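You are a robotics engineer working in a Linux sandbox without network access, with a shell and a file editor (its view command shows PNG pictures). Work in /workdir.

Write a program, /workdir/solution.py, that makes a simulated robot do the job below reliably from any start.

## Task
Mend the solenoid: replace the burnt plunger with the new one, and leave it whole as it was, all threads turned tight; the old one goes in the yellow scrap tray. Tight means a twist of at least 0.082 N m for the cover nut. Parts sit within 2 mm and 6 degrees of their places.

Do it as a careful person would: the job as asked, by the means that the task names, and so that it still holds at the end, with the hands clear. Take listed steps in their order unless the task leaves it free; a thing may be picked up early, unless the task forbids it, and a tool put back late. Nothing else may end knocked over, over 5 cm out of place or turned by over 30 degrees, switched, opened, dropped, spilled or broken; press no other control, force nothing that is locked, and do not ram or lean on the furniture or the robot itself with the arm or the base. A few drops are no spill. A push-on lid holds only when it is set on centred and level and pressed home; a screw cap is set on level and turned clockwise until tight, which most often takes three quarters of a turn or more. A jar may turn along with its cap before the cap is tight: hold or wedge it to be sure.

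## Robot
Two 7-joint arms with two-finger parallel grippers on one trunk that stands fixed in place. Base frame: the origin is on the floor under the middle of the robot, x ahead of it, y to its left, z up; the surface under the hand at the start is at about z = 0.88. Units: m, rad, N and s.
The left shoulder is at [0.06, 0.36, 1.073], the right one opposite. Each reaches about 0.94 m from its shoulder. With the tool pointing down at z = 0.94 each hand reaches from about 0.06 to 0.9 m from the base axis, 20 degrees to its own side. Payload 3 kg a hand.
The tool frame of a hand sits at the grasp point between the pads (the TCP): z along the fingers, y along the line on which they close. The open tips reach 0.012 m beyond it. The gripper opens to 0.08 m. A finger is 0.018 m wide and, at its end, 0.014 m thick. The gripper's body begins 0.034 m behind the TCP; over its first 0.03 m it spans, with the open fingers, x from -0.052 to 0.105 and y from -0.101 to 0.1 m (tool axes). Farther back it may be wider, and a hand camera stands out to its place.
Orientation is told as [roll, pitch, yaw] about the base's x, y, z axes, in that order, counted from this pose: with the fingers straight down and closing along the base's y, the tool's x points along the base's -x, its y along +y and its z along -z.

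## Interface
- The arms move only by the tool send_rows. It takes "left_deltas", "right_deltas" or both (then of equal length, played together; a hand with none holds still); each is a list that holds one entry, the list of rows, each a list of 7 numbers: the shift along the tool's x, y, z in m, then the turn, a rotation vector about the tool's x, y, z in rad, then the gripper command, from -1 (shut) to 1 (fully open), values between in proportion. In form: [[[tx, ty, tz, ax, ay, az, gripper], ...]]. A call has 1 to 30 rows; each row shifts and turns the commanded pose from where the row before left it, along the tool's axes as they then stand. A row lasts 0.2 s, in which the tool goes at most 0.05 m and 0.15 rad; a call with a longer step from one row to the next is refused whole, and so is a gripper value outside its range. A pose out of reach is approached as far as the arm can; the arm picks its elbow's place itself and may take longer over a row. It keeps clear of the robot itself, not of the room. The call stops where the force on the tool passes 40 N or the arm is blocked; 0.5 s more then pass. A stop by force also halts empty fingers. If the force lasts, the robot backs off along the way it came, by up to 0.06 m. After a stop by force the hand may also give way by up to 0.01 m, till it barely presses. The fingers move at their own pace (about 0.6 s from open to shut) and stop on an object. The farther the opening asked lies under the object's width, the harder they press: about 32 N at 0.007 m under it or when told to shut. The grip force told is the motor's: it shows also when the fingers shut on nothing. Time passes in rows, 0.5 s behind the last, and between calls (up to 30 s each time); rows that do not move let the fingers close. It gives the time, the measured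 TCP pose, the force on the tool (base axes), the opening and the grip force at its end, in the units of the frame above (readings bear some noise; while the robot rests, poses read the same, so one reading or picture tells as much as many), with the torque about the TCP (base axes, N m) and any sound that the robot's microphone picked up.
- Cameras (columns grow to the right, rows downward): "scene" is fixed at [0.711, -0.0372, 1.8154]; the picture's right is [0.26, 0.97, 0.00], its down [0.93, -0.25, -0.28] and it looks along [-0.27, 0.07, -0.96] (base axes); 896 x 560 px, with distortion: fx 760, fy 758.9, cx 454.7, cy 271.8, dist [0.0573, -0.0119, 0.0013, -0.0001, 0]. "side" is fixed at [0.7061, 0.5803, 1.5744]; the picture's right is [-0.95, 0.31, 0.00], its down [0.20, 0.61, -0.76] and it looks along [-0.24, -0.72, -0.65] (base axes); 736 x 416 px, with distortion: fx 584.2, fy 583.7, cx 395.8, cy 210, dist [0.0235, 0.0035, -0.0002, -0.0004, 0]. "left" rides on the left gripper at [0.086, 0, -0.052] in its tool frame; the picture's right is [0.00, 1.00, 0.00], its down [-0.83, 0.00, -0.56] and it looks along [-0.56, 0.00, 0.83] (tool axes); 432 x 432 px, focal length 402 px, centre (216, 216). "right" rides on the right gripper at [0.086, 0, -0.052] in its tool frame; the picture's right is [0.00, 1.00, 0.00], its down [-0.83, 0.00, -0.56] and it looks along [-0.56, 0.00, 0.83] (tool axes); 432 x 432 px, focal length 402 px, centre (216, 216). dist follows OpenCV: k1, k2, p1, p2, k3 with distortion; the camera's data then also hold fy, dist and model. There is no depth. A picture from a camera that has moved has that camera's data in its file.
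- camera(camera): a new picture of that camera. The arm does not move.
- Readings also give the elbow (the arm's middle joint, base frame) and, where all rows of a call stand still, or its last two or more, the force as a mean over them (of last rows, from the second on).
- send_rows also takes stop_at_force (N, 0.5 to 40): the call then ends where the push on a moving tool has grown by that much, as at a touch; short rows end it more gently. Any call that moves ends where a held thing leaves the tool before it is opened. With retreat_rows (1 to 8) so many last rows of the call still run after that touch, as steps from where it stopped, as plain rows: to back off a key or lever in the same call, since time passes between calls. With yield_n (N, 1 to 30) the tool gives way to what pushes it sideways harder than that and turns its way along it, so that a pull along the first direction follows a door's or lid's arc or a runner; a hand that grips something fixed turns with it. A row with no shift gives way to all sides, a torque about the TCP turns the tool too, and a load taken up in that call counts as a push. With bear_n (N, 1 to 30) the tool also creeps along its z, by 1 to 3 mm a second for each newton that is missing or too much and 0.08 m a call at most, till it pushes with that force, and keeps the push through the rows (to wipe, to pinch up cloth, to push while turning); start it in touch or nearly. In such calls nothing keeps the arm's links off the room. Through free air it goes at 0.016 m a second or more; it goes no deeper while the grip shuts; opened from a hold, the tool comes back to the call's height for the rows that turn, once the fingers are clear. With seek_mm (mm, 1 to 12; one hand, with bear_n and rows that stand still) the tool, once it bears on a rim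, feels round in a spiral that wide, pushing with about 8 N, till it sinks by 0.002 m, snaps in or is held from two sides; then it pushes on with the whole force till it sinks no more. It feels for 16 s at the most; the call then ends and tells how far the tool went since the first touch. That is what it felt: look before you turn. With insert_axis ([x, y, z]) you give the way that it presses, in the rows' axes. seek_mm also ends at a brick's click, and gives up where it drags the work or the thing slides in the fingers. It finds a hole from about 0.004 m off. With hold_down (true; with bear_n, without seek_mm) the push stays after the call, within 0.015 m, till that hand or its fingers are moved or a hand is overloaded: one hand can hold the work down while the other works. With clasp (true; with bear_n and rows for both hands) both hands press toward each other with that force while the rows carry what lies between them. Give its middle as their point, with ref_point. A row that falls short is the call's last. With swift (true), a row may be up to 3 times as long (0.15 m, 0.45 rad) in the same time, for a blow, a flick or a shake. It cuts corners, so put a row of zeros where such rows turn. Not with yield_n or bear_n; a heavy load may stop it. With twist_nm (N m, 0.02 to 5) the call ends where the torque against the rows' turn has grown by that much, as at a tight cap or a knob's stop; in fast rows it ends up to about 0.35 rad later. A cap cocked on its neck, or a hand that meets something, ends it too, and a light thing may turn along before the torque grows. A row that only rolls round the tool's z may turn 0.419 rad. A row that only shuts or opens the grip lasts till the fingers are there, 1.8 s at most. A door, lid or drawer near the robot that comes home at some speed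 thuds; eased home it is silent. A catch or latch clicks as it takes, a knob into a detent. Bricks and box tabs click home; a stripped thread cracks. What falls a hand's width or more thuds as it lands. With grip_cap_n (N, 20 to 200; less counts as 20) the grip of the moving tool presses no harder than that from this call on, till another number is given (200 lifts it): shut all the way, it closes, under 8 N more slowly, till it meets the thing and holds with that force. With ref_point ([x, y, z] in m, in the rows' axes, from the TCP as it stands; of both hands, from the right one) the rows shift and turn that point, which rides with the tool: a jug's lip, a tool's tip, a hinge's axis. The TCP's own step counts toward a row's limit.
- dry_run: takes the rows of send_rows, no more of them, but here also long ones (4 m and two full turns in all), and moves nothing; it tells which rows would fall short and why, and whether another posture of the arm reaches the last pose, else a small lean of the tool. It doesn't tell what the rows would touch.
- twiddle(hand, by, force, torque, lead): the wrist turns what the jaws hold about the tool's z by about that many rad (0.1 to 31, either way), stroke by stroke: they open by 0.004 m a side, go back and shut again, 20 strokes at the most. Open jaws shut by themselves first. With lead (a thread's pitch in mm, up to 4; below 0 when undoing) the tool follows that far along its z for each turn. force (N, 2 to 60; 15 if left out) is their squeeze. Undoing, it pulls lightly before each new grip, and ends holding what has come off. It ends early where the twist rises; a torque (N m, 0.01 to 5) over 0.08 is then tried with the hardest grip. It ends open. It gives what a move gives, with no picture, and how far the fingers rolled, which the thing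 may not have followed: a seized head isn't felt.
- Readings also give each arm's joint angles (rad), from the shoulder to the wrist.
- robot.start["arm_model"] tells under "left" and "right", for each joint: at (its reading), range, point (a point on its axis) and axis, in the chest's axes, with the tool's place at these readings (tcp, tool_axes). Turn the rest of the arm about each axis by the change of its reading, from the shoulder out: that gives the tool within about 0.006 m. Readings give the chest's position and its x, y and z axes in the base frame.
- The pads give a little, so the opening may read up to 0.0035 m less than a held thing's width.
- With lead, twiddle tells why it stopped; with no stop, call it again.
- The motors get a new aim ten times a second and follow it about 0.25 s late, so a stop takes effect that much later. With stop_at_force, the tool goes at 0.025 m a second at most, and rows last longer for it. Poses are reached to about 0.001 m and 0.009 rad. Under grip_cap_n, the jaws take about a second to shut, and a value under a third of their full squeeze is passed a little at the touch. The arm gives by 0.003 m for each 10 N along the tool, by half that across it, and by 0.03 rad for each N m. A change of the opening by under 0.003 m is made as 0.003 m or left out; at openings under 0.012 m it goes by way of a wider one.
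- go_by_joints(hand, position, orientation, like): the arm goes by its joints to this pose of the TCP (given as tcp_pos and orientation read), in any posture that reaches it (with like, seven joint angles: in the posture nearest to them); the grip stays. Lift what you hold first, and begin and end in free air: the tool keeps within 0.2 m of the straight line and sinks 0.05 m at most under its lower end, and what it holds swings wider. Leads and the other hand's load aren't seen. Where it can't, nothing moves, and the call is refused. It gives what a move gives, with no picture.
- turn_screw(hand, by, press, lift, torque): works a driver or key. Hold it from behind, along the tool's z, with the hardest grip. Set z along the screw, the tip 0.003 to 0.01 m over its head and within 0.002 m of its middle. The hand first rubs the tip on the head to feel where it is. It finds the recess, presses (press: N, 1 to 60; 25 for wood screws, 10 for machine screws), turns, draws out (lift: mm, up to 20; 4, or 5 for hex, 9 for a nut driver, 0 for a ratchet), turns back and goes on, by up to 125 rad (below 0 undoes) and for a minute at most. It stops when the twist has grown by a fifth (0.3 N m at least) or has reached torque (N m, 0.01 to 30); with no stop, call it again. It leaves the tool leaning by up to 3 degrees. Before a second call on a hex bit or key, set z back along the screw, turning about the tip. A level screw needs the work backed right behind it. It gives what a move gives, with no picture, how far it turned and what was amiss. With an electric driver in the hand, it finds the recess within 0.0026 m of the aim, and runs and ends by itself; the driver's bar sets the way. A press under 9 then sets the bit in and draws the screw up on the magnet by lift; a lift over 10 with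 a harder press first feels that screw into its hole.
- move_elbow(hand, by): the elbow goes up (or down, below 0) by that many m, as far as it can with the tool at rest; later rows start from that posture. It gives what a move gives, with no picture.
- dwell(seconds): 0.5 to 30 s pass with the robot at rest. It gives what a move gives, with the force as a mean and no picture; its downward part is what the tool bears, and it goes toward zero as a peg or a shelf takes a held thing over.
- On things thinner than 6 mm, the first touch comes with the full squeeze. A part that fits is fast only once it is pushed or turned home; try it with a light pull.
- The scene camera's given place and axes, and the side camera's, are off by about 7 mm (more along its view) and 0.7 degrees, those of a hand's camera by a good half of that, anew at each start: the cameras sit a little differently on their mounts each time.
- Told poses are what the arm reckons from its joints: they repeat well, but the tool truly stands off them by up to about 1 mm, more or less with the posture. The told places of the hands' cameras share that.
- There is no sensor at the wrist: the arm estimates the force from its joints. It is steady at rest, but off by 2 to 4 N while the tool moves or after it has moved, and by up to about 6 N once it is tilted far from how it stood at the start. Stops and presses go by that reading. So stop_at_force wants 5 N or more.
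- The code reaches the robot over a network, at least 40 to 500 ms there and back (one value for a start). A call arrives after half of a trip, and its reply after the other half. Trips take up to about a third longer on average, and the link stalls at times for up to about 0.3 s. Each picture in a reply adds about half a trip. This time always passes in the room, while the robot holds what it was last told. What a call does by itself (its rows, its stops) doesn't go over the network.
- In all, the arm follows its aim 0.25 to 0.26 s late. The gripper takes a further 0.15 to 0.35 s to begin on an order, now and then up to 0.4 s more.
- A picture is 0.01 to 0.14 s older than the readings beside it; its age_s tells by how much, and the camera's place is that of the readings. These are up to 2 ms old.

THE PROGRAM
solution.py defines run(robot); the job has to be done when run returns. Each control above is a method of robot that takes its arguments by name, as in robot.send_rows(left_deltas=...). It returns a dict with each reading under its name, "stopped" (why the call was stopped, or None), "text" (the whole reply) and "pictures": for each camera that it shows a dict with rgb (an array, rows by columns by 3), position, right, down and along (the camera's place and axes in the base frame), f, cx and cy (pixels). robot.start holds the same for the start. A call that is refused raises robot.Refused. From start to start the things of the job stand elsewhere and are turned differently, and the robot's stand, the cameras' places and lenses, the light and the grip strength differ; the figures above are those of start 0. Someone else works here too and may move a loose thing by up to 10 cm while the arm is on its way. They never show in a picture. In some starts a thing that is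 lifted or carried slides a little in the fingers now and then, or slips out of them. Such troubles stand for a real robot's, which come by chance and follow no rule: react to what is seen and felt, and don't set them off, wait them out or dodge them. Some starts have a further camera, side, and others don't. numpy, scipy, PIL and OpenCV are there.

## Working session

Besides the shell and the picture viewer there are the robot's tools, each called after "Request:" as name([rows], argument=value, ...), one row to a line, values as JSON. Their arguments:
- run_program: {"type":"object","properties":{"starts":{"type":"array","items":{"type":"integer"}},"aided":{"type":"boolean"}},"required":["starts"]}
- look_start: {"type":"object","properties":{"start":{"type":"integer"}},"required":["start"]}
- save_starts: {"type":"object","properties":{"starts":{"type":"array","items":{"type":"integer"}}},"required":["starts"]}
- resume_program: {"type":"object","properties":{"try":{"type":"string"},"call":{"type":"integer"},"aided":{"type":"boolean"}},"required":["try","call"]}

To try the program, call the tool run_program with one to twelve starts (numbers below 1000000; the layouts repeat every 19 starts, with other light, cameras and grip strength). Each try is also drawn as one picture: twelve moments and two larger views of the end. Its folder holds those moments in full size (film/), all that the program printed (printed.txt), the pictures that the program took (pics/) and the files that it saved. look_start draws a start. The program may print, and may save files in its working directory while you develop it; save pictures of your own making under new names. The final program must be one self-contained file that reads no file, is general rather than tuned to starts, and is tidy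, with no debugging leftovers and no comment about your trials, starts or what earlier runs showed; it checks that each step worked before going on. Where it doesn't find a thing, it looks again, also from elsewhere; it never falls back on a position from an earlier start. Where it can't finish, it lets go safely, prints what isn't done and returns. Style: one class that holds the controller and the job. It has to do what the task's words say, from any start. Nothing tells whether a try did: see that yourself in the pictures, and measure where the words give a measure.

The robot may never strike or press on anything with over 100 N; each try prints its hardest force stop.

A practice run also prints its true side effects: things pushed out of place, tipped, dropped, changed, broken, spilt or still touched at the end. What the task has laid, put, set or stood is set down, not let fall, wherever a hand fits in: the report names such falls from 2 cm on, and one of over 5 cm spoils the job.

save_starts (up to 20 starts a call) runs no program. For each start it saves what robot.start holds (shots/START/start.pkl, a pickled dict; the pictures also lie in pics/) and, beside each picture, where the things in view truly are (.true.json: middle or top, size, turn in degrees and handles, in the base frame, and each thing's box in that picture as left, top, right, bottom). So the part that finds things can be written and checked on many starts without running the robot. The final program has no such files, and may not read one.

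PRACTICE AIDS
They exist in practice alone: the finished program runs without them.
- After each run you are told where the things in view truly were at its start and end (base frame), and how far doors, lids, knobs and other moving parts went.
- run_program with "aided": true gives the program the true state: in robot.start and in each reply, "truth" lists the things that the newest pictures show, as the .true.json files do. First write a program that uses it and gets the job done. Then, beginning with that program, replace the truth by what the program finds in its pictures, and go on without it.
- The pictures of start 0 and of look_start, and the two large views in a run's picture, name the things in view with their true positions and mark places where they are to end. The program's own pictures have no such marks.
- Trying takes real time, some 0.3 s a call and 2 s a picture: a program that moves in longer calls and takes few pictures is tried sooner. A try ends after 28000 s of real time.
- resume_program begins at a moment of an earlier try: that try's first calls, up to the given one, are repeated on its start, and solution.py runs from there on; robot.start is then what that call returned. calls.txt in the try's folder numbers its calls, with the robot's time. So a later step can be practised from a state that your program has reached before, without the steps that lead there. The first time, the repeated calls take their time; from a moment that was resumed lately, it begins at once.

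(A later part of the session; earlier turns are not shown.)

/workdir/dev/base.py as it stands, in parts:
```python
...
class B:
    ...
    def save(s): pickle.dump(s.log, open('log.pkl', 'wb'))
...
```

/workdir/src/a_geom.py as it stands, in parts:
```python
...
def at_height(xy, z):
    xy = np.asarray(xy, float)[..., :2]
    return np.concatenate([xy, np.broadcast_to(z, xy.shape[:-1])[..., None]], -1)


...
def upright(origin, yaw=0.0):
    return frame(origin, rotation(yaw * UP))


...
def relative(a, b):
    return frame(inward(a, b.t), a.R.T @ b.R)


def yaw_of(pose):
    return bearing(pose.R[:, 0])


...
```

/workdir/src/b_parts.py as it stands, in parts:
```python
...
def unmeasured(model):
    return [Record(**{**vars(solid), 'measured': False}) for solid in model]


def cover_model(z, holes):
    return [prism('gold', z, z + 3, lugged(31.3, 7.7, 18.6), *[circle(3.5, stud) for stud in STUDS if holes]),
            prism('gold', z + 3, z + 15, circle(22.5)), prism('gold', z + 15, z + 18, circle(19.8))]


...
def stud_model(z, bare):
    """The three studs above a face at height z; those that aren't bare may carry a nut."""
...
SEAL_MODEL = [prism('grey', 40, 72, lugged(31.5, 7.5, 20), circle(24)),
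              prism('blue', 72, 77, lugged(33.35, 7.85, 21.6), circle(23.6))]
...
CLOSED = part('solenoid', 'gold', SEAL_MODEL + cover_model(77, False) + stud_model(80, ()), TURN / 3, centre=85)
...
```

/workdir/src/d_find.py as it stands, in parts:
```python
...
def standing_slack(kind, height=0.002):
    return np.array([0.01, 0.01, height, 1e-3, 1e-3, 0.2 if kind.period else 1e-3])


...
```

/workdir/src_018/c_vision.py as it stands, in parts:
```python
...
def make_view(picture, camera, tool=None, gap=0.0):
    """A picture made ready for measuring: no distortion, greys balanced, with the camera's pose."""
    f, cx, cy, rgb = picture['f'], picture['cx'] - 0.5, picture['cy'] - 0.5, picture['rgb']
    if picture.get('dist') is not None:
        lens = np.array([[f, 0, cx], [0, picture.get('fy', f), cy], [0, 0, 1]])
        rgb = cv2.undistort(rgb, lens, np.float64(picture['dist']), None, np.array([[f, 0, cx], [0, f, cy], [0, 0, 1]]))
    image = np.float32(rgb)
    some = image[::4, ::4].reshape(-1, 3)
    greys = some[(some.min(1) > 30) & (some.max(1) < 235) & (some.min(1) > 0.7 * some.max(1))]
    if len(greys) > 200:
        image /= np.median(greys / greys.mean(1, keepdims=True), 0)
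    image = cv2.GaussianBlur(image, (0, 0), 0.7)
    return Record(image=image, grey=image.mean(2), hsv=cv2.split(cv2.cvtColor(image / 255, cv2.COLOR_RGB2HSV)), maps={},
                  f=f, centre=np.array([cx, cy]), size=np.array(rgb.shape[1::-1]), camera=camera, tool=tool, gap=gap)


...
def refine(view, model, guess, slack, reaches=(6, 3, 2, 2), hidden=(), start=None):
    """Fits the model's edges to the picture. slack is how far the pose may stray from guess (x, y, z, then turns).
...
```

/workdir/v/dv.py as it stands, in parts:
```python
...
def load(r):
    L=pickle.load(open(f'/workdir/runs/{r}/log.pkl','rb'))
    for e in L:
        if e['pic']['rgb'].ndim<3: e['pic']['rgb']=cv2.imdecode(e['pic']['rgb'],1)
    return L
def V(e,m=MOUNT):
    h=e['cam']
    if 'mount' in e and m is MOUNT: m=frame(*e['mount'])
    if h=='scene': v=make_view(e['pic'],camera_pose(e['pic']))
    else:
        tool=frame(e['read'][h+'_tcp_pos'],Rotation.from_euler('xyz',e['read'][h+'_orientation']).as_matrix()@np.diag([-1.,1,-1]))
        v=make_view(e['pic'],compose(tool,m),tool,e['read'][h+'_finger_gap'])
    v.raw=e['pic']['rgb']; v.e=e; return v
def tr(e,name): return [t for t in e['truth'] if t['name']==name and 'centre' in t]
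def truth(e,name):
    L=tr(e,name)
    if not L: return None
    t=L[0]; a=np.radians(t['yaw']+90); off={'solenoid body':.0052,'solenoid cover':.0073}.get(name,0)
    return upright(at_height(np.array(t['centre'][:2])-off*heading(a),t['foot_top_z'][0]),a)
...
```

```bash
cd /workdir; for n in 13 14 15 3 5 8; do echo "=== $n"; grep -E "DROPPED|SEARCH|examine|ANYHOW|TOUCH|SETBACK|FAIL|STEP" runs/019_start$n/trace.txt | sed -e "s/np.float64//g" -e "s/'skew'.*'stands'/st/" | cut -c1-170 | head -50; done; cat v/t2.py; cat lm.py
```

```text
=== 13
   0 c0 p-1 STEP find the parts
  59 c52 p19 STEP take off cover nut 1
 207 c97 p28 STEP take off cover nut 2
 356 c143 p37 STEP take off cover nut 3
 506 c189 p46 STEP take off the cover
 533 c206 p49 STEP take off the arc shield
 550 c219 p51 DROPPED arc shield 0 4 from centre 0.0972
 550 c219 p51 SETBACK the arc shield slipped out of the fingers
 552 c221 p51 SEARCH arc shield
 565 c229 p55 examine [0.7  0.14 0.88] [671.17 169.02 966.11] 0.0221 1.6448 True
 565 c229 p55 ANYHOW arc shield 1.0052 0.0 crowding 32 cost 5.8834 {'slant': (-0.01562179146376197), st: np.True_, 'lean': 0.0}
 596 c241 p56 STEP put the burnt plunger in the scrap tray
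 613 c254 p59 SEARCH scrap tray
 631 c267 p64 STEP fit the new plunger
 633 c270 p65 ANYHOW new plunger -3.0796 0.85 crowding 34 cost 8.1469 {'slant': (0.8499999999999996), st: np.True_, 'lean': (0.8499999999999996)}
 636 c272 p65 SETBACK the hand met something on its way to the new plunger
 637 c273 p65 SEARCH new plunger
 645 c281 p69 examine [ 0.76 -0.1   0.88] [ 763.89 -106.21  911.09] 0.0134 0.3989 True
 653 c283 p70 ANYHOW new plunger -0.2004 -0.45 crowding 72 cost 9.4254 {'slant': (-0.4500000000000002), st: np.True_, 'lean': (-0.4500000000000002)}
 668 c291 p70 DROPPED new plunger 3 8 from centre 0.087
 668 c291 p70 SETBACK the new plunger slipped out of the fingers
 670 c293 p70 SEARCH new plunger
 686 c305 p74 examine [0.65 0.03 0.88] [651.98  32.46 909.79] 0.0 0.3888 True
 720 c327 p80 STEP fit the arc shield
 748 c350 p86 STEP fit the cover
 778 c373 p92 STEP screw on cover nut 1
 800 c386 p95 DROPPED cover nut 2 5 from centre 0.0378
 800 c386 p95 SETBACK the cover nut slipped out of the fingers
 812 c397 p97 SETBACK the fingers missed the cover nut
 815 c399 p97 SEARCH cover nut
 824 c405 p100 examine [0.67 0.14 0.96] [661.49 114.14 965.82] 1.5708 0.3439 True
 824 c405 p100 ANYHOW cover nut -1.3541 -0.15 crowding 35 cost 7.1851 {'slant': (1.4207963267948962), st: np.True_, 'lean': (0.85)}
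 835 c408 p100 SETBACK the hand met something on its way to the cover nut
 837 c409 p100 SEARCH cover nut
 844 c415 p103 examine [0.67 0.14 0.96] [660.79 115.69 965.32] 1.4826 0.3491 True
 844 c415 p103 ANYHOW cover nut -1.4073 -0.45 crowding 45 cost 8.2879 {'slant': (1.032620812356626), st: np.True_, 'lean': (0.85)}
 855 c418 p103 SETBACK the hand met something on its way to the cover nut
 857 c419 p103 SEARCH cover nut
 864 c425 p106 examine [0.67 0.14 0.96] [660.44 115.19 966.02] 1.4843 0.332 True
 864 c425 p106 ANYHOW cover nut 1.6607 -0.3 crowding 40 cost 7.8049 {'slant': (1.1842559753832385), st: np.True_, 'lean': (0.85)}
 874 c429 p106 SETBACK the hand met something on its way to the cover nut
 875 c430 p106 SEARCH cover nut
 886 c436 p109 examine [0.67 0.14 0.96] [660.79 118.04 965.82] 1.534 0.3445 True
 886 c436 p109 ANYHOW cover nut -1.462 0.7 crowding 60 cost 9.0723 {'slant': (-0.8340316209125435), st: np.True_, 'lean': (-0.33199999999999996)}
 898 c439 p109 SETBACK the hand met something on its way to the cover nut
 900 c440 p109 SEARCH cover nut
 907 c446 p112 examine [0.67 0.14 0.96] [660.79 118.04 966.17] 1.534 0.3363 True
 907 c446 p112 ANYHOW cover nut 1.6415 0.7 crowding 90 cost 10.8454 {'slant': (-0.9075610326772496), st: np.True_, 'lean': (-0.33199999999999996)}
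 991 c486 p119 SETBACK the solenoid is not where it was
1020 c498 p122 SETBACK the solenoid is not where it was
=== 14
   0 c0 p-1 STEP find the parts
  56 c48 p17 STEP take off cover nut 1
 210 c93 p26 STEP take off cover nut 2
 359 c139 p35 STEP take off cover nut 3
 511 c185 p44 STEP take off the cover
 528 c198 p46 DROPPED cover 1 6 from centre 0.092
 528 c198 p46 SETBACK the cover slipped out of the fingers
 530 c200 p46 SEARCH cover
 543 c210 p50 examine [0.71 0.37 0.88] [705.87 373.29 888.76] 0.0 0.9613 True
 543 c210 p50 STEP take off the arc shield
 565 c222 p52 DROPPED arc shield 2 5 from centre 0.1384
 565 c222 p52 SETBACK the arc shield slipped out of the fingers
 567 c224 p52 SEARCH arc shield
 584 c237 p56 examine [0.55 0.38 0.88] [553.84 379.96 889.89] 0.0332 0.9609 True
 584 c237 p56 STEP put the burnt plunger in the scrap tray
 618 c259 p62 STEP fit the new plunger
 652 c282 p68 STEP fit the arc shield
 656 c286 p69 ANYHOW arc shield -1.6102 -0.15 crowding 0 cost 0.6221 {'slant': (-0.1499999999999999), st: np.True_, 'lean': (-0.1499999999999999)}
 719 c325 p76 STEP fit the cover
 722 c329 p77 ANYHOW cover -0.0206 -0.15 crowding 2 cost 1.7183 {'slant': (-0.1499999999999999), st: np.True_, 'lean': (-0.1499999999999999)}
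 731 c333 p77 SETBACK the hand met something on its way to the cover
 734 c334 p77 SEARCH cover
 746 c344 p81 examine [0.7  0.37 0.88] [706.08 372.86 889.04] 0.0216 0.9615 True
 753 c347 p82 ANYHOW cover -0.0202 0.2 crowding 48 cost 7.3322 {'slant': (0.20000000000000018), st: np.True_, 'lean': (0.20000000000000018)}
 761 c351 p82 SETBACK the hand met something on its way to the cover
 763 c352 p82 SEARCH cover
 774 c362 p86 examine [0.7  0.37 0.88] [705.45 372.84 889.54] 0.0229 0.9576 True
 782 c365 p87 ANYHOW cover -2.3766 0.45 crowding 35 cost 7.2914 {'slant': (0.4500000000000002), st: np.True_, 'lean': (0.4500000000000002)}
 802 c373 p87 DROPPED cover 1 6 from centre 0.175
 802 c373 p87 SETBACK the cover slipped out of the fingers
 805 c375 p87 SEARCH cover
 820 c385 p91 examine [0.7  0.37 0.88] [706.21 373.86 889.46] 0.0058 0.9608 True
 827 c388 p92 ANYHOW cover -0.022 -0.15 crowding 1 cost 1.3044 {'slant': (-0.1499999999999999), st: np.True_, 'lean': (-0.1499999999999999)}
 836 c392 p92 SETBACK the hand met something on its way to the cover
 839 c393 p92 SEARCH cover
 851 c403 p96 examine [0.7  0.37 0.88] [706.58 373.57 888.64] 0.0098 0.9603 True
 858 c406 p97 ANYHOW cover -2.378 0.45 crowding 37 cost 7.4584 {'slant': (0.4500000000000002), st: np.True_, 'lean': (0.4500000000000002)}
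 872 c411 p97 SETBACK the hand met something on its way to the cover
 876 c412 p97 SEARCH cover
 891 c422 p101 examine [0.71 0.37 0.88] [707.06 374.16 888.76] 0.0108 0.9651 True
 898 c425 p102 ANYHOW cover -0.0216 0.2 crowding 50 cost 7.4754 {'slant': (0.20000000000000018), st: np.True_, 'lean': (0.20000000000000018)}
 906 c429 p102 SETBACK the hand met something on its way to the cover
 908 c430 p102 SEARCH cover
 920 c440 p106 examine [0.7  0.37 0.88] [706.48 374.37 888.93] 0.0179 0.9617 True
 927 c443 p107 ANYHOW cover -0.5456 -0.15 crowding 52 cost 7.6202 {'slant': (-0.1499999999999999), st: np.True_, 'lean': (-0.1499999999999999)}
 936 c447 p107 SETBACK the hand met something on its way to the cover
 939 c448 p107 SEARCH cover
 952 c458 p111 examine [0.7  0.37 0.88] [706.6  374.16 888.93] 0.0139 0.9567 True
 959 c461 p112 ANYHOW cover -2.901 0.45 crowding 47 cost 8.3359 {'slant': (0.4500000000000002), st: np.True_, 'lean': (0.4500000000000002)}
 972 c464 p112 SETBACK the hand met something on its way to the cover
=== 15
   0 c0 p-1 STEP find the parts
  79 c52 p19 STEP take off cover nut 1
 249 c97 p28 STEP take off cover nut 2
 411 c143 p37 STEP take off cover nut 3
 576 c189 p46 STEP take off the cover
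 610 c206 p49 STEP take off the arc shield
 632 c219 p51 DROPPED arc shield 3 7 from centre 0.2022
 632 c219 p51 SETBACK the arc shield slipped out of the fingers
 635 c221 p51 SEARCH arc shield
 651 c231 p55 examine [0.68 0.21 0.88] [682.3  215.1  896.72] 0.5149 0.9382 True
 651 c231 p55 STEP put the burnt plunger in the scrap tray
 676 c243 p57 DROPPED burnt plunger 1 7 from centre 0.124
 676 c243 p57 SETBACK the burnt plunger slipped out of the fingers
 679 c245 p57 SEARCH burnt plunger
 688 c251 p60 examine [ 0.54 -0.11  0.88] [ 528.   -135.9   897.58] 1.2501 0.185 False
 708 c259 p64 examine [ 0.48 -0.13  0.88] [ 506.95 -140.45  902.33] 1.327 0.179 False
 724 c265 p67 examine [ 0.79 -0.11  0.88] [784.77 -88.45 900.43] 1.2689 0.2879 False
 746 c275 p72 examine [ 0.76 -0.09  0.88] [785.59 -89.01 897.68] 1.2179 0.2888 False
 772 c286 p75 examine [0.44 0.15 0.88] [447.94 140.32 897.58] 1.4226 0.199 False
 799 c297 p80 examine [ 0.49 -0.09  0.88] [503.44 -76.29 896.13] 1.3334 0.1844 False
 824 c308 p83 examine [0.55 0.24 0.88] [541.37 252.54 896.13] 1.3072 0.0963 False
 848 c319 p87 examine [0.68 0.25 0.88] [677.31 217.3  901.73] 1.2528 0.1085 False
 874 c330 p90 examine [0.58 0.28 0.88] [576.28 290.98 911.28] 0.0833 0.0637 False
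 916 c352 p100 examine [ 0.53 -0.04  0.88] [547.9  -50.05 897.37] 1.4596 0.2846 True
 916 c352 p100 ANYHOW burnt plunger -0.8046 0.0 crowding 719 cost 32.9631 {'slant': (1.4596480632091353), st: np.False_, 'lean': 0.0}
 931 c354 p100 TOUCH [0.5457, -0.0272, 0.9866] [-0.3, -0.3, -0.9]
 932 c355 p100 TOUCH [0.5458, -0.027, 0.9866] [0.6, -0.1, -0.1]
 932 c355 p100 SETBACK the hand met something on its way to the burnt plunger
 934 c356 p100 SEARCH burnt plunger
 949 c362 p103 examine [ 0.55 -0.05  0.88] [547.2  -50.75 895.58] 1.4601 0.2784 True
 949 c362 p103 ANYHOW burnt plunger -1.3162 0.0 crowding 667 cost 42.4527 {'slant': (1.4431699629681383), st: np.False_, 'lean': 0.0}
 964 c364 p103 TOUCH [0.5452, -0.0276, 0.9866] [1.6, 0.1, -0.8]
 966 c365 p103 TOUCH [0.5451, -0.0278, 0.9866] [-1.1, 0.1, -1.3]
 966 c365 p103 SETBACK the hand met something on its way to the burnt plunger
 968 c366 p103 SEARCH burnt plunger
 981 c372 p106 examine [ 0.55 -0.05  0.88] [542.85 -52.4  897.63] 1.3469 0.2377 True
 981 c372 p106 ANYHOW burnt plunger -0.8487 -0.45 crowding 1384 cost 38.6596 {'slant': (0.8969017053489745), st: np.True_, 'lean': (0.85)}
 998 c376 p106 SETBACK the hand met something on its way to the burnt plunger
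1000 c377 p106 SEARCH burnt plunger
1015 c383 p109 examine [ 0.54 -0.05  0.88] [536.35 -51.2  895.18] 1.3187 0.2482 True
1015 c383 p109 ANYHOW burnt plunger -0.5813 0.0 crowding 718 cost 47.663 {'slant': (1.3102493670790336), st: np.False_, 'lean': 0.0}
1030 c386 p109 SETBACK the hand met something on its way to the burnt plunger
1033 c387 p109 SEARCH burnt plunger
1048 c393 p112 examine [ 0.54 -0.05  0.88] [549.7  -49.3  894.73] 1.3658 0.2394 True
1048 c393 p112 ANYHOW burnt plunger -0.8396 -0.45 crowding 1412 cost 51.0323 {'slant': (0.9158141980660535), st: np.True_, 'lean': (0.85)}
1063 c396 p112 SETBACK the hand met something on its way to the burnt plunger
1065 c397 p112 SEARCH burnt plunger
1080 c403 p115 examine [ 0.55 -0.05  0.88] [540.95 -49.75 895.68] 1.3335 0.2386 True
1080 c403 p115 ANYHOW burnt plunger -1.3733 -0.3 crowding 1100 cost 49.9622 {'slant': (0.9985072485608173), st: np.False_, 'lean': -0.3}
1094 c405 p115 TOUCH [0.5404, -0.0266, 0.9873] [0.2, 1.3, -1.0]
=== 3
   0 c0 p-1 STEP find the parts
  85 c55 p18 STEP take off cover nut 1
 255 c100 p27 STEP take off cover nut 2
 421 c146 p36 STEP take off cover nut 3
 588 c192 p45 STEP take off the cover
 609 c203 p47 SETBACK the cover slipped out of the fingers
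 610 c204 p47 SETBACK stopped in row 1 (left hand): the held thing left the tool; the commanded pose is now the measured one
 645 c222 p50 STEP take off the arc shield
 680 c239 p53 STEP put the burnt plunger in the scrap tray
 720 c261 p59 STEP fit the new plunger
 764 c286 p66 STEP fit the arc shield
 805 c309 p72 STEP fit the cover
 844 c332 p78 STEP screw on cover nut 1
1054 c393 p91 STEP screw on cover nut 2
1264 c454 p104 STEP screw on cover nut 3
=== 5
   0 c0 p-1 STEP find the parts
  59 c55 p18 STEP take off cover nut 1
 213 c100 p27 STEP take off cover nut 2
 359 c146 p36 STEP take off cover nut 3
 508 c192 p45 STEP take off the cover
 526 c205 p47 DROPPED cover 0 6 from centre 0.0652
 526 c205 p47 SETBACK the cover slipped out of the fingers
 528 c207 p47 SEARCH cover
 543 c220 p51 examine [0.62 0.29 0.88] [622.72 282.53 889.09] 3.1281 0.928 True
 543 c220 p51 STEP take off the arc shield
 571 c234 p53 SETBACK something is in the way of the arc shield
 588 c241 p54 STEP put the burnt plunger in the scrap tray
 606 c254 p56 DROPPED burnt plunger 1 7 from centre 0.1467
 606 c254 p56 SETBACK the burnt plunger slipped out of the fingers
 608 c256 p56 SEARCH burnt plunger
 616 c262 p59 examine [ 0.61 -0.02  0.88] [612.25 -51.5  899.5 ] 1.0361 0.2575 True
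 616 c262 p59 ANYHOW burnt plunger -1.026 0.45 crowding 8 cost 6.2705 {'slant': (-0.5707516926514424), st: np.True_, 'lean': (-0.5707516926514424)}
 633 c265 p59 SETBACK the hand met something on its way to the burnt plunger
 636 c266 p59 SEARCH burnt plunger
 643 c272 p62 examine [ 0.61 -0.05  0.88] [618.9  -65.2  897.75] 1.2539 0.1937 False
 660 c280 p66 examine [0.59 0.04 0.88] [592.5   45.15 896.7 ] 1.368 0.3376 True
 660 c280 p66 ANYHOW burnt plunger 0.6452 -0.45 crowding 285 cost 18.3009 {'slant': (0.917957766120761), st: np.True_, 'lean': (0.85)}
 698 c295 p67 SEARCH burnt plunger
 713 c307 p70 examine [0.64 0.44 0.88] [636.09 444.95 910.75] 0.0134 0.4584 True
 713 c307 p70 ANYHOW burnt plunger 0.1152 0.0 crowding 0 cost 0.023 {'slant': (0.0), st: np.True_, 'lean': 0.0}
 747 c323 p73 STEP fit the new plunger
 778 c346 p79 STEP fit the arc shield
 797 c359 p82 DROPPED arc shield 6 8 from centre 0.0005
 797 c359 p82 SETBACK the arc shield slipped out of the fingers
 808 c369 p84 SETBACK the fingers missed the arc shield
 811 c371 p84 SEARCH arc shield
 821 c379 p88 examine [ 0.6  -0.01  0.88] [600.21 -18.93 889.83] 0.0504 0.9585 True
 851 c401 p94 STEP fit the cover
 851 c401 p94 FAIL the cover lies where the hand cannot take it
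=== 8
   0 c0 p-1 STEP find the parts
  55 c52 p19 STEP take off cover nut 1
 202 c97 p28 STEP take off cover nut 2
 346 c143 p37 STEP take off cover nut 3
 480 c185 p45 DROPPED cover nut 5 11 from centre 0.1358
 480 c185 p45 SETBACK the cover nut slipped out of the fingers
 482 c187 p45 SEARCH cover nut
 491 c195 p48 examine [0.73 0.25 0.88] [723.45 226.8  884.81] 0.0 0.4782 True
 491 c195 p48 STEP take off the cover
 519 c211 p51 STEP take off the arc shield
 536 c224 p53 DROPPED arc shield 1 4 from centre 0.1237
 536 c224 p53 SETBACK the arc shield slipped out of the fingers
 538 c226 p53 SEARCH arc shield
 563 c243 p59 examine [0.56 0.17 0.88] [518.9  134.3  889.26] 0.0 0.0 False
 582 c259 p64 examine [0.66 0.3  0.88] [619.28 264.31 889.26] 0.0 0.0 False
 602 c275 p69 examine [0.7  0.26 0.88] [655.29 215.82 889.26] 0.0 0.0 False
 617 c286 p73 examine [0.73 0.21 0.88] [688.21 172.75 889.26] 0.0 0.0 False
 659 c313 p84 examine [0.62 0.15 0.88] [582.42 108.11 888.9 ] 0.0 0.0 False
 670 c322 p87 examine [0.62 0.1  0.88] [582.42  60.38 888.9 ] 0.0 0.0 False
 687 c333 p90 examine [0.66 0.18 0.88] [619.73 137.87 888.9 ] 0.0 0.0 False
 705 c341 p93 examine [0.66 0.07 0.88] [619.73  30.63 888.9 ] 0.0 0.0 False
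 718 c348 p96 examine [0.71 0.17 0.88] [666.26 127.25 888.9 ] 0.0 0.0 False
 733 c355 p99 examine [0.71 0.08 0.88] [666.26  41.25 888.9 ] 0.0 0.0 False
 746 c362 p102 examine [0.73 0.12 0.88] [686.97  84.25 888.9 ] 0.0 0.0 False
 760 c373 p105 examine [ 0.59 -0.19  0.88] [ 551.95 -229.08  889.26] 0.0 0.0 False
 777 c385 p108 examine [ 0.57 -0.15  0.88] [ 533.19 -189.27  889.26] 0.0 0.0 False
 808 c405 p115 examine [0.4  0.18 0.88] [364.62 138.94 889.26] 0.0 0.0 False
 832 c430 p127 FAIL the arc shield is nowhere to be seen
exec(open('/workdir/v/dv.py').read())
r=sys.argv[1]; L=load(r); names=sys.argv[2].split(',')
for i in map(int,sys.argv[3:]):
    e=L[i]; print(i,e['call'],np.round(e['read']['left_tcp_pos'],3),round(e['read']['left_finger_gap'],4),[(t['name'],t['centre'],t.get('yaw'),t.get('foot_top_z'),t.get('tilt')) for t in (e['truth'] or []) if 'centre' in t and any(n in t['name'] for n in names)])
import sys,pickle
import cv2
dec=lambda a: a if a.ndim==3 else cv2.imdecode(a,1)
from PIL import Image, ImageDraw
log=pickle.load(open(sys.argv[1]+'/log.pkl','rb'))
cols=int(sys.argv[2]); sc=float(sys.argv[3]); sel=sys.argv[4:]
L=[(i,e) for i,e in enumerate(log) if not sel or e['tag'] in sel or str(i) in sel]
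w=int(432*sc)
W=Image.new('RGB',(w*cols,w*((len(L)+cols-1)//cols)))
for k,(i,e) in enumerate(L):
    im=Image.fromarray(dec(e['pic']['rgb'])); im=im.resize((w,int(im.height*w/im.width)),Image.LANCZOS)
    ImageDraw.Draw(im).text((3,3),f"{i} {e['tag']}",fill=(255,0,255))
    W.paste(im,((k%cols)*w,(k//cols)*w))
W.save('my/m.png')
```

```bash
cd /workdir; python v/t2.py 019_start5 "cover" 48 49 50 51 | cut -c1-400; python v/t2.py 019_start12 "cover" 52 53 54 | cut -c1-400; python - <<'E'
exec(open('v/dv.py').read())
print(open('v/dv.py').read())
E
```

```text
48 209 [0.62 0.2  1.08] 0.0039 [('cover seal', [0.657, 0.128, 0.954], -59.0, [0.952, 0.957], 0), ('solenoid cover', [0.624, 0.276, 0.889], 16.0, [0.88, 0.898], 180), ('cover nut', [0.624, 0.336, 0.885], -152.0, [0.88, 0.891], 0), ('cover nut', [0.66, 0.384, 0.885], 94.0, [0.88, 0.891], 0), ('cover nut', [0.588, 0.384, 0.885], 153.0, [0.88, 0.891], 0)]
49 212 [0.62 0.31 0.99] 0.0039 [('cover seal', [0.657, 0.128, 0.954], -59.0, [0.952, 0.957], 0), ('solenoid cover', [0.624, 0.276, 0.889], 16.0, [0.88, 0.898], 180), ('cover nut', [0.624, 0.336, 0.885], -152.0, [0.88, 0.891], 0), ('cover nut', [0.66, 0.384, 0.885], 94.0, [0.88, 0.891], 0), ('cover nut', [0.588, 0.384, 0.885], 153.0, [0.88, 0.891], 0)]
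50 216 [0.6  0.29 0.99] 0.0039 [('cover seal', [0.657, 0.128, 0.954], -59.0, [0.952, 0.957], 0), ('solenoid cover', [0.624, 0.276, 0.889], 16.0, [0.88, 0.898], 180), ('cover nut', [0.624, 0.336, 0.885], -152.0, [0.88, 0.891], 0), ('cover nut', [0.66, 0.384, 0.885], 94.0, [0.88, 0.891], 0), ('cover nut', [0.588, 0.384, 0.885], 153.0, [0.88, 0.891], 0)]
51 220 [0.61 0.27 0.99] 0.0039 [('cover seal', [0.657, 0.128, 0.954], -59.0, [0.952, 0.957], 0), ('solenoid cover', [0.624, 0.276, 0.889], 16.0, [0.88, 0.898], 180), ('cover nut', [0.624, 0.336, 0.885], -152.0, [0.88, 0.891], 0), ('cover nut', [0.66, 0.384, 0.885], 94.0, [0.88, 0.891], 0), ('cover nut', [0.588, 0.384, 0.885], 153.0, [0.88, 0.891], 0)]
52 228 [0.64 0.44 0.99] 0.004 [('cover seal', [0.602, 0.272, 0.954], -70.0, [0.952, 0.957], 0), ('solenoid cover', [0.655, 0.417, 0.889], 74.0, [0.88, 0.898], 180), ('cover nut', [0.659, 0.37, 0.885], 133.0, [0.88, 0.891], 0), ('cover nut', [0.627, 0.482, 0.885], 103.0, [0.88, 0.891], 0), ('cover nut', [0.735, 0.434, 0.885], 157.0, [0.88, 0.891], 0)]
53 232 [0.63 0.42 0.99] 0.004 [('cover seal', [0.602, 0.272, 0.954], -70.0, [0.952, 0.957], 0), ('solenoid cover', [0.655, 0.417, 0.889], 74.0, [0.88, 0.898], 180), ('cover nut', [0.659, 0.37, 0.885], 133.0, [0.88, 0.891], 0), ('cover nut', [0.627, 0.482, 0.885], 103.0, [0.88, 0.891], 0), ('cover nut', [0.735, 0.434, 0.885], 157.0, [0.88, 0.891], 0)]
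54 236 [0.64 0.4  0.99] 0.004 [('cover seal', [0.602, 0.272, 0.954], -70.0, [0.952, 0.957], 0), ('solenoid cover', [0.655, 0.417, 0.889], 74.0, [0.88, 0.898], 180), ('cover nut', [0.659, 0.37, 0.885], 133.0, [0.88, 0.891], 0), ('cover nut', [0.627, 0.482, 0.885], 103.0, [0.88, 0.891], 0), ('cover nut', [0.735, 0.434, 0.885], 157.0, [0.88, 0.891], 0)]
import pickle,sys
exec(open('/workdir/src/a_geom.py').read())
import os
if os.path.exists('/workdir/src/b_parts.py'): exec(open('/workdir/src/b_parts.py').read())
exec(open('/workdir/src/c_vision.py').read())
if os.path.exists('/workdir/src/d_find.py'): exec(open('/workdir/src/d_find.py').read())
np.set_printoptions(precision=2,suppress=True,linewidth=170)
_a=np.arcsin(.5627); MOUNT=frame([.0865,0,-.0517],[[0,-np.cos(_a),-np.sin(_a)],[1,0,0],[0,-np.sin(_a),np.cos(_a)]])
CALS=pickle.load(open('/workdir/v/cals2.pkl','rb'))
RUNS=['012_start%d'%i for i in (3,5,6,7,8,12,14,17,18)]
def mount(r): c=CALS[r]; return compose(MOUNT,frame(c[:3],rotation(c[3:])))
def load(r):
    L=pickle.load(open(f'/workdir/runs/{r}/log.pkl','rb'))
    for e in L:
        if e['pic']['rgb'].ndim<3: e['pic']['rgb']=cv2.imdecode(e['pic']['rgb'],1)
    return L
def V(e,m=MOUNT):
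    h=e['cam']
    if 'mount' in e and m is MOUNT: m=frame(*e['mount'])
    if h=='scene': v=make_view(e['pic'],camera_pose(e['pic']))
    else:
        tool=frame(e['read'][h+'_tcp_pos'],Rotation.from_euler('xyz',e['read'][h+'_orientation']).as_matrix()@np.diag([-1.,1,-1]))
        v=make_view(e['pic'],compose(tool,m),tool,e['read'][h+'_finger_gap'])
    v.raw=e['pic']['rgb']; v.e=e; return v
def tr(e,name): return [t for t in e['truth'] if t['name']==name and 'centre' in t]
def truth(e,name):
    L=tr(e,name)
    if not L: return None
    t=L[0]; a=np.radians(t['yaw']+90); off={'solenoid body':.0052,'solenoid cover':.0073}.get(name,0)
    return upright(at_height(np.array(t['centre'][:2])-off*heading(a),t['foot_top_z'][0]),a)
def draw(v,model,pose,sc=2,crop=None,hidden=()):
    im=cv2.resize(v.raw,None,fx=sc,fy=sc,interpolation=cv2.INTER_CUBIC)
    for P,U,N in model_edges(v,model,pose,hidden).values():
        for u in U: cv2.circle(im,tuple(np.int32((u+.5)*sc)),1,(255,0,255),-1)
    if crop:
        c=np.int32(project(v,outward(pose,crop[1]*UP))*sc); w=crop[0]//2; im=np.pad(im,((w,w),(w,w),(0,0))); c=np.clip(c,0,432*sc-1); im=im[c[1]:c[1]+2*w,c[0]:c[0]+2*w]
    return im
def mont(ims,cols,name='/workdir/my/m.png'):
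    ims=list(ims)
    while len(ims)%cols: ims.append(ims[0]*0)
    cv2.imwrite(name,np.vstack([np.hstack(ims[i:i+cols]) for i in range(0,len(ims),cols)])[...,::-1])
```

```bash
cd /workdir; cat > v/mm.py <<'E'
# python v/mm.py cols scale run:idx,idx,... run:idx...
import sys,pickle,cv2
from PIL import Image, ImageDraw
dec=lambda a: a if a.ndim==3 else cv2.imdecode(a,1)
cols=int(sys.argv[1]); sc=float(sys.argv[2]); L=[]
for a in sys.argv[3:]:
    r,ids=a.split(':'); log=pickle.load(open('/workdir/runs/'+r+'/log.pkl','rb'))
    L+=[(r[-7:]+' '+i,log[int(i)]) for i in ids.split(',')]
w=int(432*sc)
W=Image.new('RGB',(w*cols,w*((len(L)+cols-1)//cols)))
for k,(i,e) in enumerate(L):
    im=Image.fromarray(dec(e['pic']['rgb'])); im=im.resize((w,int(im.height*w/im.width)),Image.LANCZOS)
    ImageDraw.Draw(im).text((3,3),i,fill=(255,0,255))
    W.paste(im,((k%cols)*w,(k//cols)*w))
W.save('/workdir/my/m.png')
E
python v/mm.py 4 0.8 019_start5:50,51 019_start12:53,54 019_start0:57,61,92,93 019_start1:54,55 019_start15:98,99
```

```text
(no output)
```

View /workdir/my/m.png

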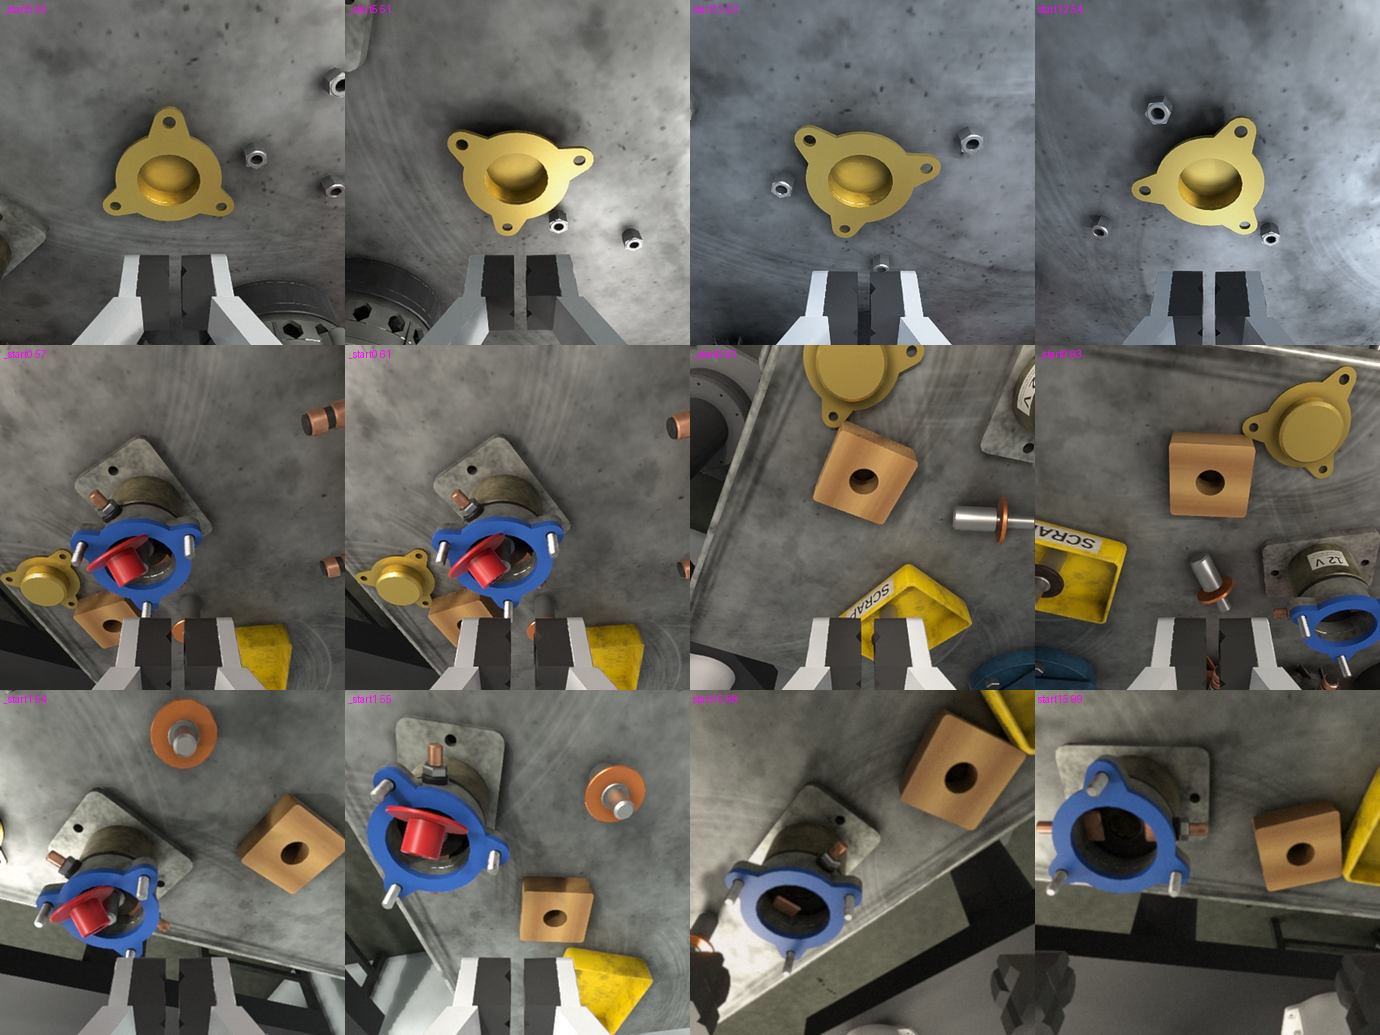

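```bash
cd /workdir; python v/t2.py 019_start0 "shield" 57 61 65 | cut -c1-200; python v/t2.py 019_start1 "shield" 55 | cut -c1-200;python v/t2.py 019_start13 "shield" 54 | cut -c1-200; sed -n '/^ 907/,$p' runs/019_start13/trace.txt | cut -c1-150 | head -50; grep -n "" runs/019_start14/calls.txt | sed -n '329,335p;347,352p' | cut -c1-330; python v/mm.py 4 0.8 019_start14:79,80,81,85 019_start13:99,100,119,122
```

```text
57 234 [0.74 0.09 1.06] 0.004 [('arc shield', [0.686, 0.1, 0.968], -161.0, [0.939, 0.997], 53)]
61 250 [0.74 0.1  1.06] 0.0074 [('arc shield', [0.685, 0.102, 0.968], -165.0, [0.939, 0.998], 54)]
65 264 [0.74 0.1  1.06] 0.0324 [('arc shield', [0.685, 0.103, 0.968], -167.0, [0.939, 0.998], 54)]
55 230 [0.63 0.06 1.06] 0.004 [('arc shield', [0.588, 0.078, 0.968], -175.0, [0.938, 0.997], 52)]
54 227 [0.72 0.15 1.06] 0.004 [('arc shield', [0.672, 0.17, 0.967], -80.0, [0.957, 0.977], 0)]
 907 c446 p112 examine [0.67 0.14 0.96] [660.79 118.04 966.17] 1.534 0.3363 True
 907 c446 p112 ANYHOW cover nut 1.6415 0.7 crowding 90 cost 10.8454 {'slant': np.float64(-0.9075610326772496), 'skew': np.float64(9.40284772351758e-17
 932 c455 p112 set down cover nut [ 3.06  0.03 13.01] True -0.332
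 939 c461 p113 see nut 0.8678 [-2.77  0.74  0.  ]
 942 c464 p114 see nut 0.9004 [ 0.05 -0.72  0.  ]
 947 c466 p115 see nut 0.9014 [-0.27 -0.09  0.  ]
 951 c470 p116 held cover nut by far view [-0.08  0.   15.71] close [-0.29  0.19 15.71] 0.7888 0.0114
 957 c474 p117 see solenoid 0.6263 [-0.65  5.04  1.03]
 960 c477 p118 see solenoid 0.5947 [-0.25 -0.67 -0.61]
 960 c477 p118 hold [ 0.41 -0.  ] -0.0 0.5629 0.0114
 960 c477 p118 studs [ 0.01 -0.43  0.  ] -0.0 4
 965 c481 p118 PECK cover nut 0 [-0.03  0.04] z 86.0
 991 c486 p119 see solenoid None None
 991 c486 p119 SETBACK the solenoid is not where it was
 994 c489 p120 see solenoid 0.6576 [0.12 0.73 0.29]
 997 c492 p121 see solenoid 0.5969 [-0.33  0.05 -0.44]
1020 c498 p122 see solenoid None None
1020 c498 p122 SETBACK the solenoid is not where it was
1020 c498 p122 FAIL it went wrong at every try
329:329 722.6 s camera
330:330 724.0 s send_rows
331:331 725.0 s send_rows
332:332 730.0 s send_rows
333:333 731.1 s send_rows
334:334 733.7 s send_rows
335:335 735.3 s send_rows
347:347 753.2 s camera
348:348 754.5 s send_rows
349:349 755.7 s send_rows
350:350 759.6 s send_rows
351:351 760.8 s send_rows
352:352 763.0 s send_rows
```

View /workdir/my/m.png

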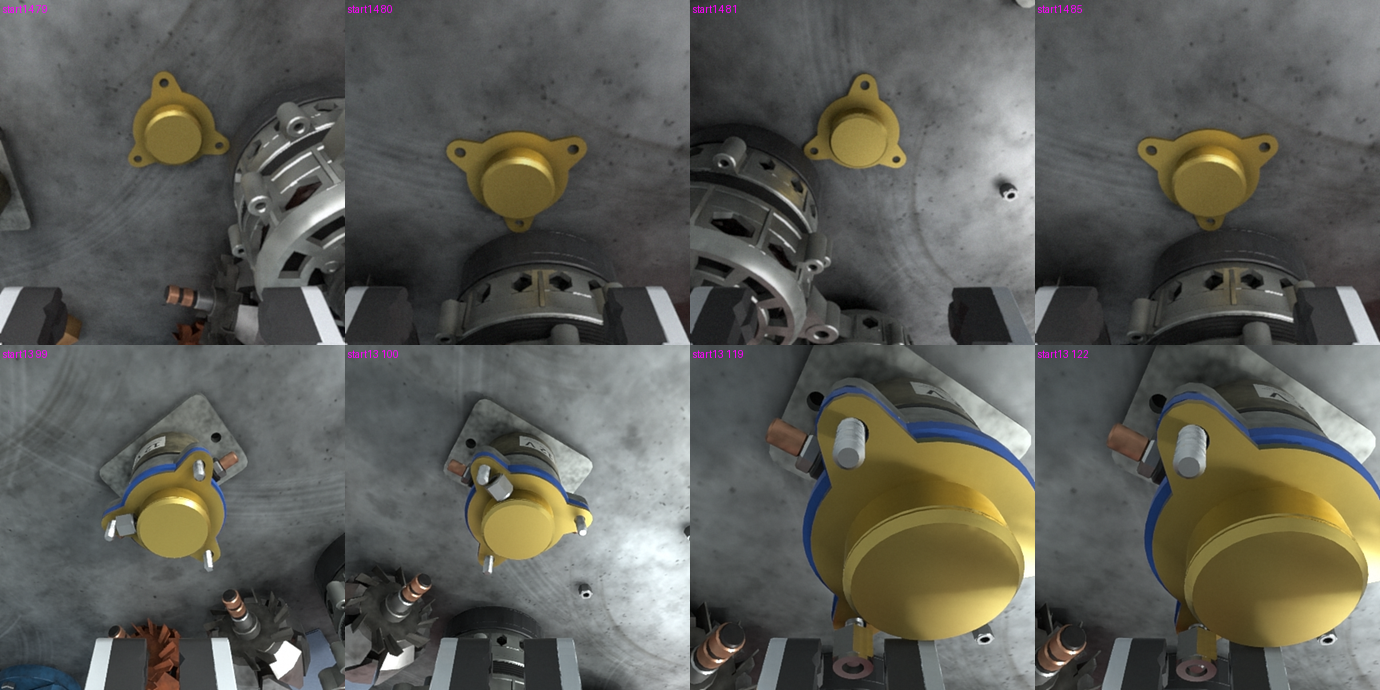

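```bash
cd /workdir; cat v/t3.py; cat v/t5.py; python v/t3.py 2 019_start14 019_start15; python - <<'E'
exec(open('v/dv.py').read())
L=load('019_start13')
for i in (94,117,118,119,120,121,122):
    e=L[i]; v=V(e); b=truth(e,'solenoid body'); c=truth(e,'solenoid cover'); s=tr(e,'cover seal')
    if b is None: print(i,'no truth'); continue
    g=upright(at_height(b.t,.88),yaw_of(b))
    out=[]
    for m in (CLOSED.model, unmeasured(SEAL_MODEL)+cover_model(77,False)+stud_model(80,()), SEAL_MODEL+unmeasured(cover_model(77,False))+stud_model(80,())):
        f=refine(v,m,g,standing_slack(CLOSED),(10,6,3,2)); out.append((round(f.quality,2),np.round((f.t-g.t)*1e3,1),round(np.degrees(yaw_of(relative(g,f))),1)))
    print(i,out,[(t['name'][:12],t['yaw'],t['tilt'],t['foot_top_z']) for t in e['truth'] if t['name'] in('solenoid body','solenoid cover','cover seal') and 'tilt' in t])
E
```

```text
exec(open('/workdir/v/dv.py').read())
def mapim(M,views):
    top=np.zeros((*M.room.shape,3),np.uint8); best=np.full(M.room.shape,9.)
    for v in views:
        px=project(v,M.cells); ok=inside(v,px); d=apart(M.cells,v.camera.t); ok&=d<best; best[ok]=d[ok]
        top[ok]=cv2.remap(v.raw,np.float32(px),None,cv2.INTER_LINEAR)[ok]
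    col=np.zeros_like(top); col[M.heights>.15]=(255,0,0); col[(M.heights>.1)&(M.heights<.15)]=(255,128,0); col[(M.heights>.06)&(M.heights<.1)]=(255,255,0); col[(M.heights>.01)&(M.heights<.06)]=(0,255,255); col[M.room>0]=(0,255,0)
    return np.uint8(top*.75+col*.25)
def loadmap(r):
    S=pickle.load(open(f'/workdir/runs/{r}/state.pkl','rb')); m=S['map']
    marks=np.arange(500)*MAP_CELL
    cells=at_height(np.dstack(np.meshgrid(marks,marks,indexing='ij'))+m['corner'],S['table'])
    return Record(cells=cells,corner=m['corner'],room=np.float32(m['room']),heights=np.float32(m['heights'])),S
if __name__=='__main__':
    ims=[]
    for r in sys.argv[2:]:
        L=load(r); M,S=loadmap(r); vs=[V(e) for e in L if e['tag']=='find the parts' and e['cam']=='left' and e['read']['left_finger_gap']>.07]
        im=mapim(M,vs).copy()
        for n,t,y in S['spots']:
            p=((t[:2]-M.corner)/MAP_CELL)[::-1]; cv2.circle(im,tuple(np.int32(p)),{'cover':23,'arc shield':10}.get(n,4),(255,0,255),1)
        im=im[40:460,20:480].copy(); cv2.putText(im,r,(5,15),0,.5,(255,255,255)); ims.append(im)
    mont(ims,int(sys.argv[1]))
import sys,time,pickle; sys.path.insert(0,'/workdir'); sys.path.insert(0,'/workdir/v')
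exec(open('/workdir/v/t3.py').read().split("if __name__")[0])
exec(open('/workdir/src/e_job.py').read())
start=pickle.load(open('/workdir/shots/0/start.pkl','rb'))
SolenoidRepair.trace=lambda s,*a: print('   ',*a)
def job(r):
    L=load(r); M,S=loadmap(r); j=SolenoidRepair(Record(start=start)); j.map=M; j.table=S['table']
    e=L[0]; j.solenoid.pose=truth(e,'solenoid body'); j.tray.pose=truth(e,'yellow scrap tray') or [truth(x,'yellow scrap tray') for x in L if x['truth'] and tr(x,'yellow scrap tray')][0]; j.new.pose=[truth(x,'new plunger') for x in L if x['truth'] and tr(x,'new plunger')][0]
    for item,radius,height in ((j.solenoid, 0.065, 0.0), (j.tray, 0.07, 0.03), (j.new, 0.035, 0.0)): M.heights[apart(M.cells,item.pose.t)<radius]=height
    return j,L
if __name__=='__main__':
    ims=[]
    for r in sys.argv[2:]:
        j,L=job(r); M=j.map; t=time.time()
        try:
            for item in (j.cover,j.shield,*j.nuts): j.choose_spot(item)
        except Failure as f: print(f)
        print(r,round(time.time()-t,1),j.is_handy(j.new))
        im=mapim(M,[V(e) for e in L if e['tag']=='find the parts' and e['cam']=='left' and e['read']['left_finger_gap']>.07]).copy()
        for it in (j.cover,j.shield,*j.nuts):
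            if it.spot: p=((it.spot.t[:2]-M.corner)/MAP_CELL)[::-1]; cv2.circle(im,tuple(np.int32(p)),int(it.kind.radius/MAP_CELL),(255,0,255),1)
        ims.append(im[60:400,40:480].copy())
    mont(ims,int(sys.argv[1]))
94 [(np.float64(0.0), array([0., 0., 0.]), np.float64(-0.0)), (np.float64(0.0), array([0., 0., 0.]), np.float64(-0.0)), (np.float64(0.0), array([0., 0., 0.]), np.float64(-0.0))] [('solenoid bod', -78.0, 0, [0.88, 0.974]), ('cover seal', -78.0, 0, [0.952, 0.957]), ('solenoid cov', -78.0, 0, [0.957, 0.975])]
117 [(np.float64(0.62), array([0. , 1.7, 0.6]), np.float64(0.2)), (np.float64(0.98), array([0. , 1.7, 0.6]), np.float64(0.2)), (np.float64(0.67), array([ 0.5,  1.2, -0.1]), np.float64(0.4))] [('solenoid bod', -78.0, 0, [0.88, 0.974]), ('cover seal', -78.0, 0, [0.952, 0.957]), ('solenoid cov', -78.0, 0, [0.957, 0.975])]
118 [(np.float64(0.59), array([-0.2,  1. , -0. ]), np.float64(0.3)), (np.float64(0.81), array([-0.2,  1. , -0. ]), np.float64(0.3)), (np.float64(0.83), array([ 0.3,  0.4, -0.5]), np.float64(0.3))] [('solenoid bod', -78.0, 0, [0.88, 0.974]), ('cover seal', -78.0, 0, [0.952, 0.957]), ('solenoid cov', -78.0, 0, [0.957, 0.975])]
119 [(np.float64(0.53), array([-0.2,  1. , -0.1]), np.float64(0.7)), (np.float64(0.72), array([-0.2,  1. , -0.1]), np.float64(0.7)), (np.float64(0.97), array([ 0.4,  0.5, -0.4]), np.float64(0.7))] [('solenoid bod', -78.0, 0, [0.88, 0.974]), ('cover seal', -77.0, 0, [0.952, 0.957]), ('solenoid cov', -77.0, 0, [0.957, 0.975])]
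120 [(np.float64(0.67), array([-0.1,  0.7,  0.3]), np.float64(0.6)), (np.float64(0.98), array([-0.1,  0.8,  0.3]), np.float64(0.6)), (np.float64(0.72), array([ 0.4,  0.3, -0.4]), np.float64(0.6))] [('solenoid bod', -78.0, 0, [0.88, 0.974]), ('cover seal', -77.0, 0, [0.952, 0.957]), ('solenoid cov', -77.0, 0, [0.957, 0.975])]
121 [(np.float64(0.6), array([-0.4,  0.8, -0.2]), np.float64(0.6)), (np.float64(0.82), array([-0.5,  0.8, -0.2]), np.float64(0.7)), (np.float64(0.83), array([ 0.1,  0.3, -0.6]), np.float64(0.6))] [('solenoid bod', -78.0, 0, [0.88, 0.974]), ('cover seal', -77.0, 0, [0.952, 0.957]), ('solenoid cov', -77.0, 0, [0.957, 0.975])]
122 [(np.float64(0.57), array([-0.2,  0.4, -0.2]), np.float64(-0.2)), (np.float64(0.73), array([-0.4,  0.5, -0.3]), np.float64(0.1)), (np.float64(0.98), array([ 0.2,  0.1, -0.7]), np.float64(-0.1))] [('solenoid bod', -77.0, 0, [0.88, 0.974]), ('cover seal', -77.0, 0, [0.952, 0.957]), ('solenoid cov', -77.0, 0, [0.957, 0.975])]
```

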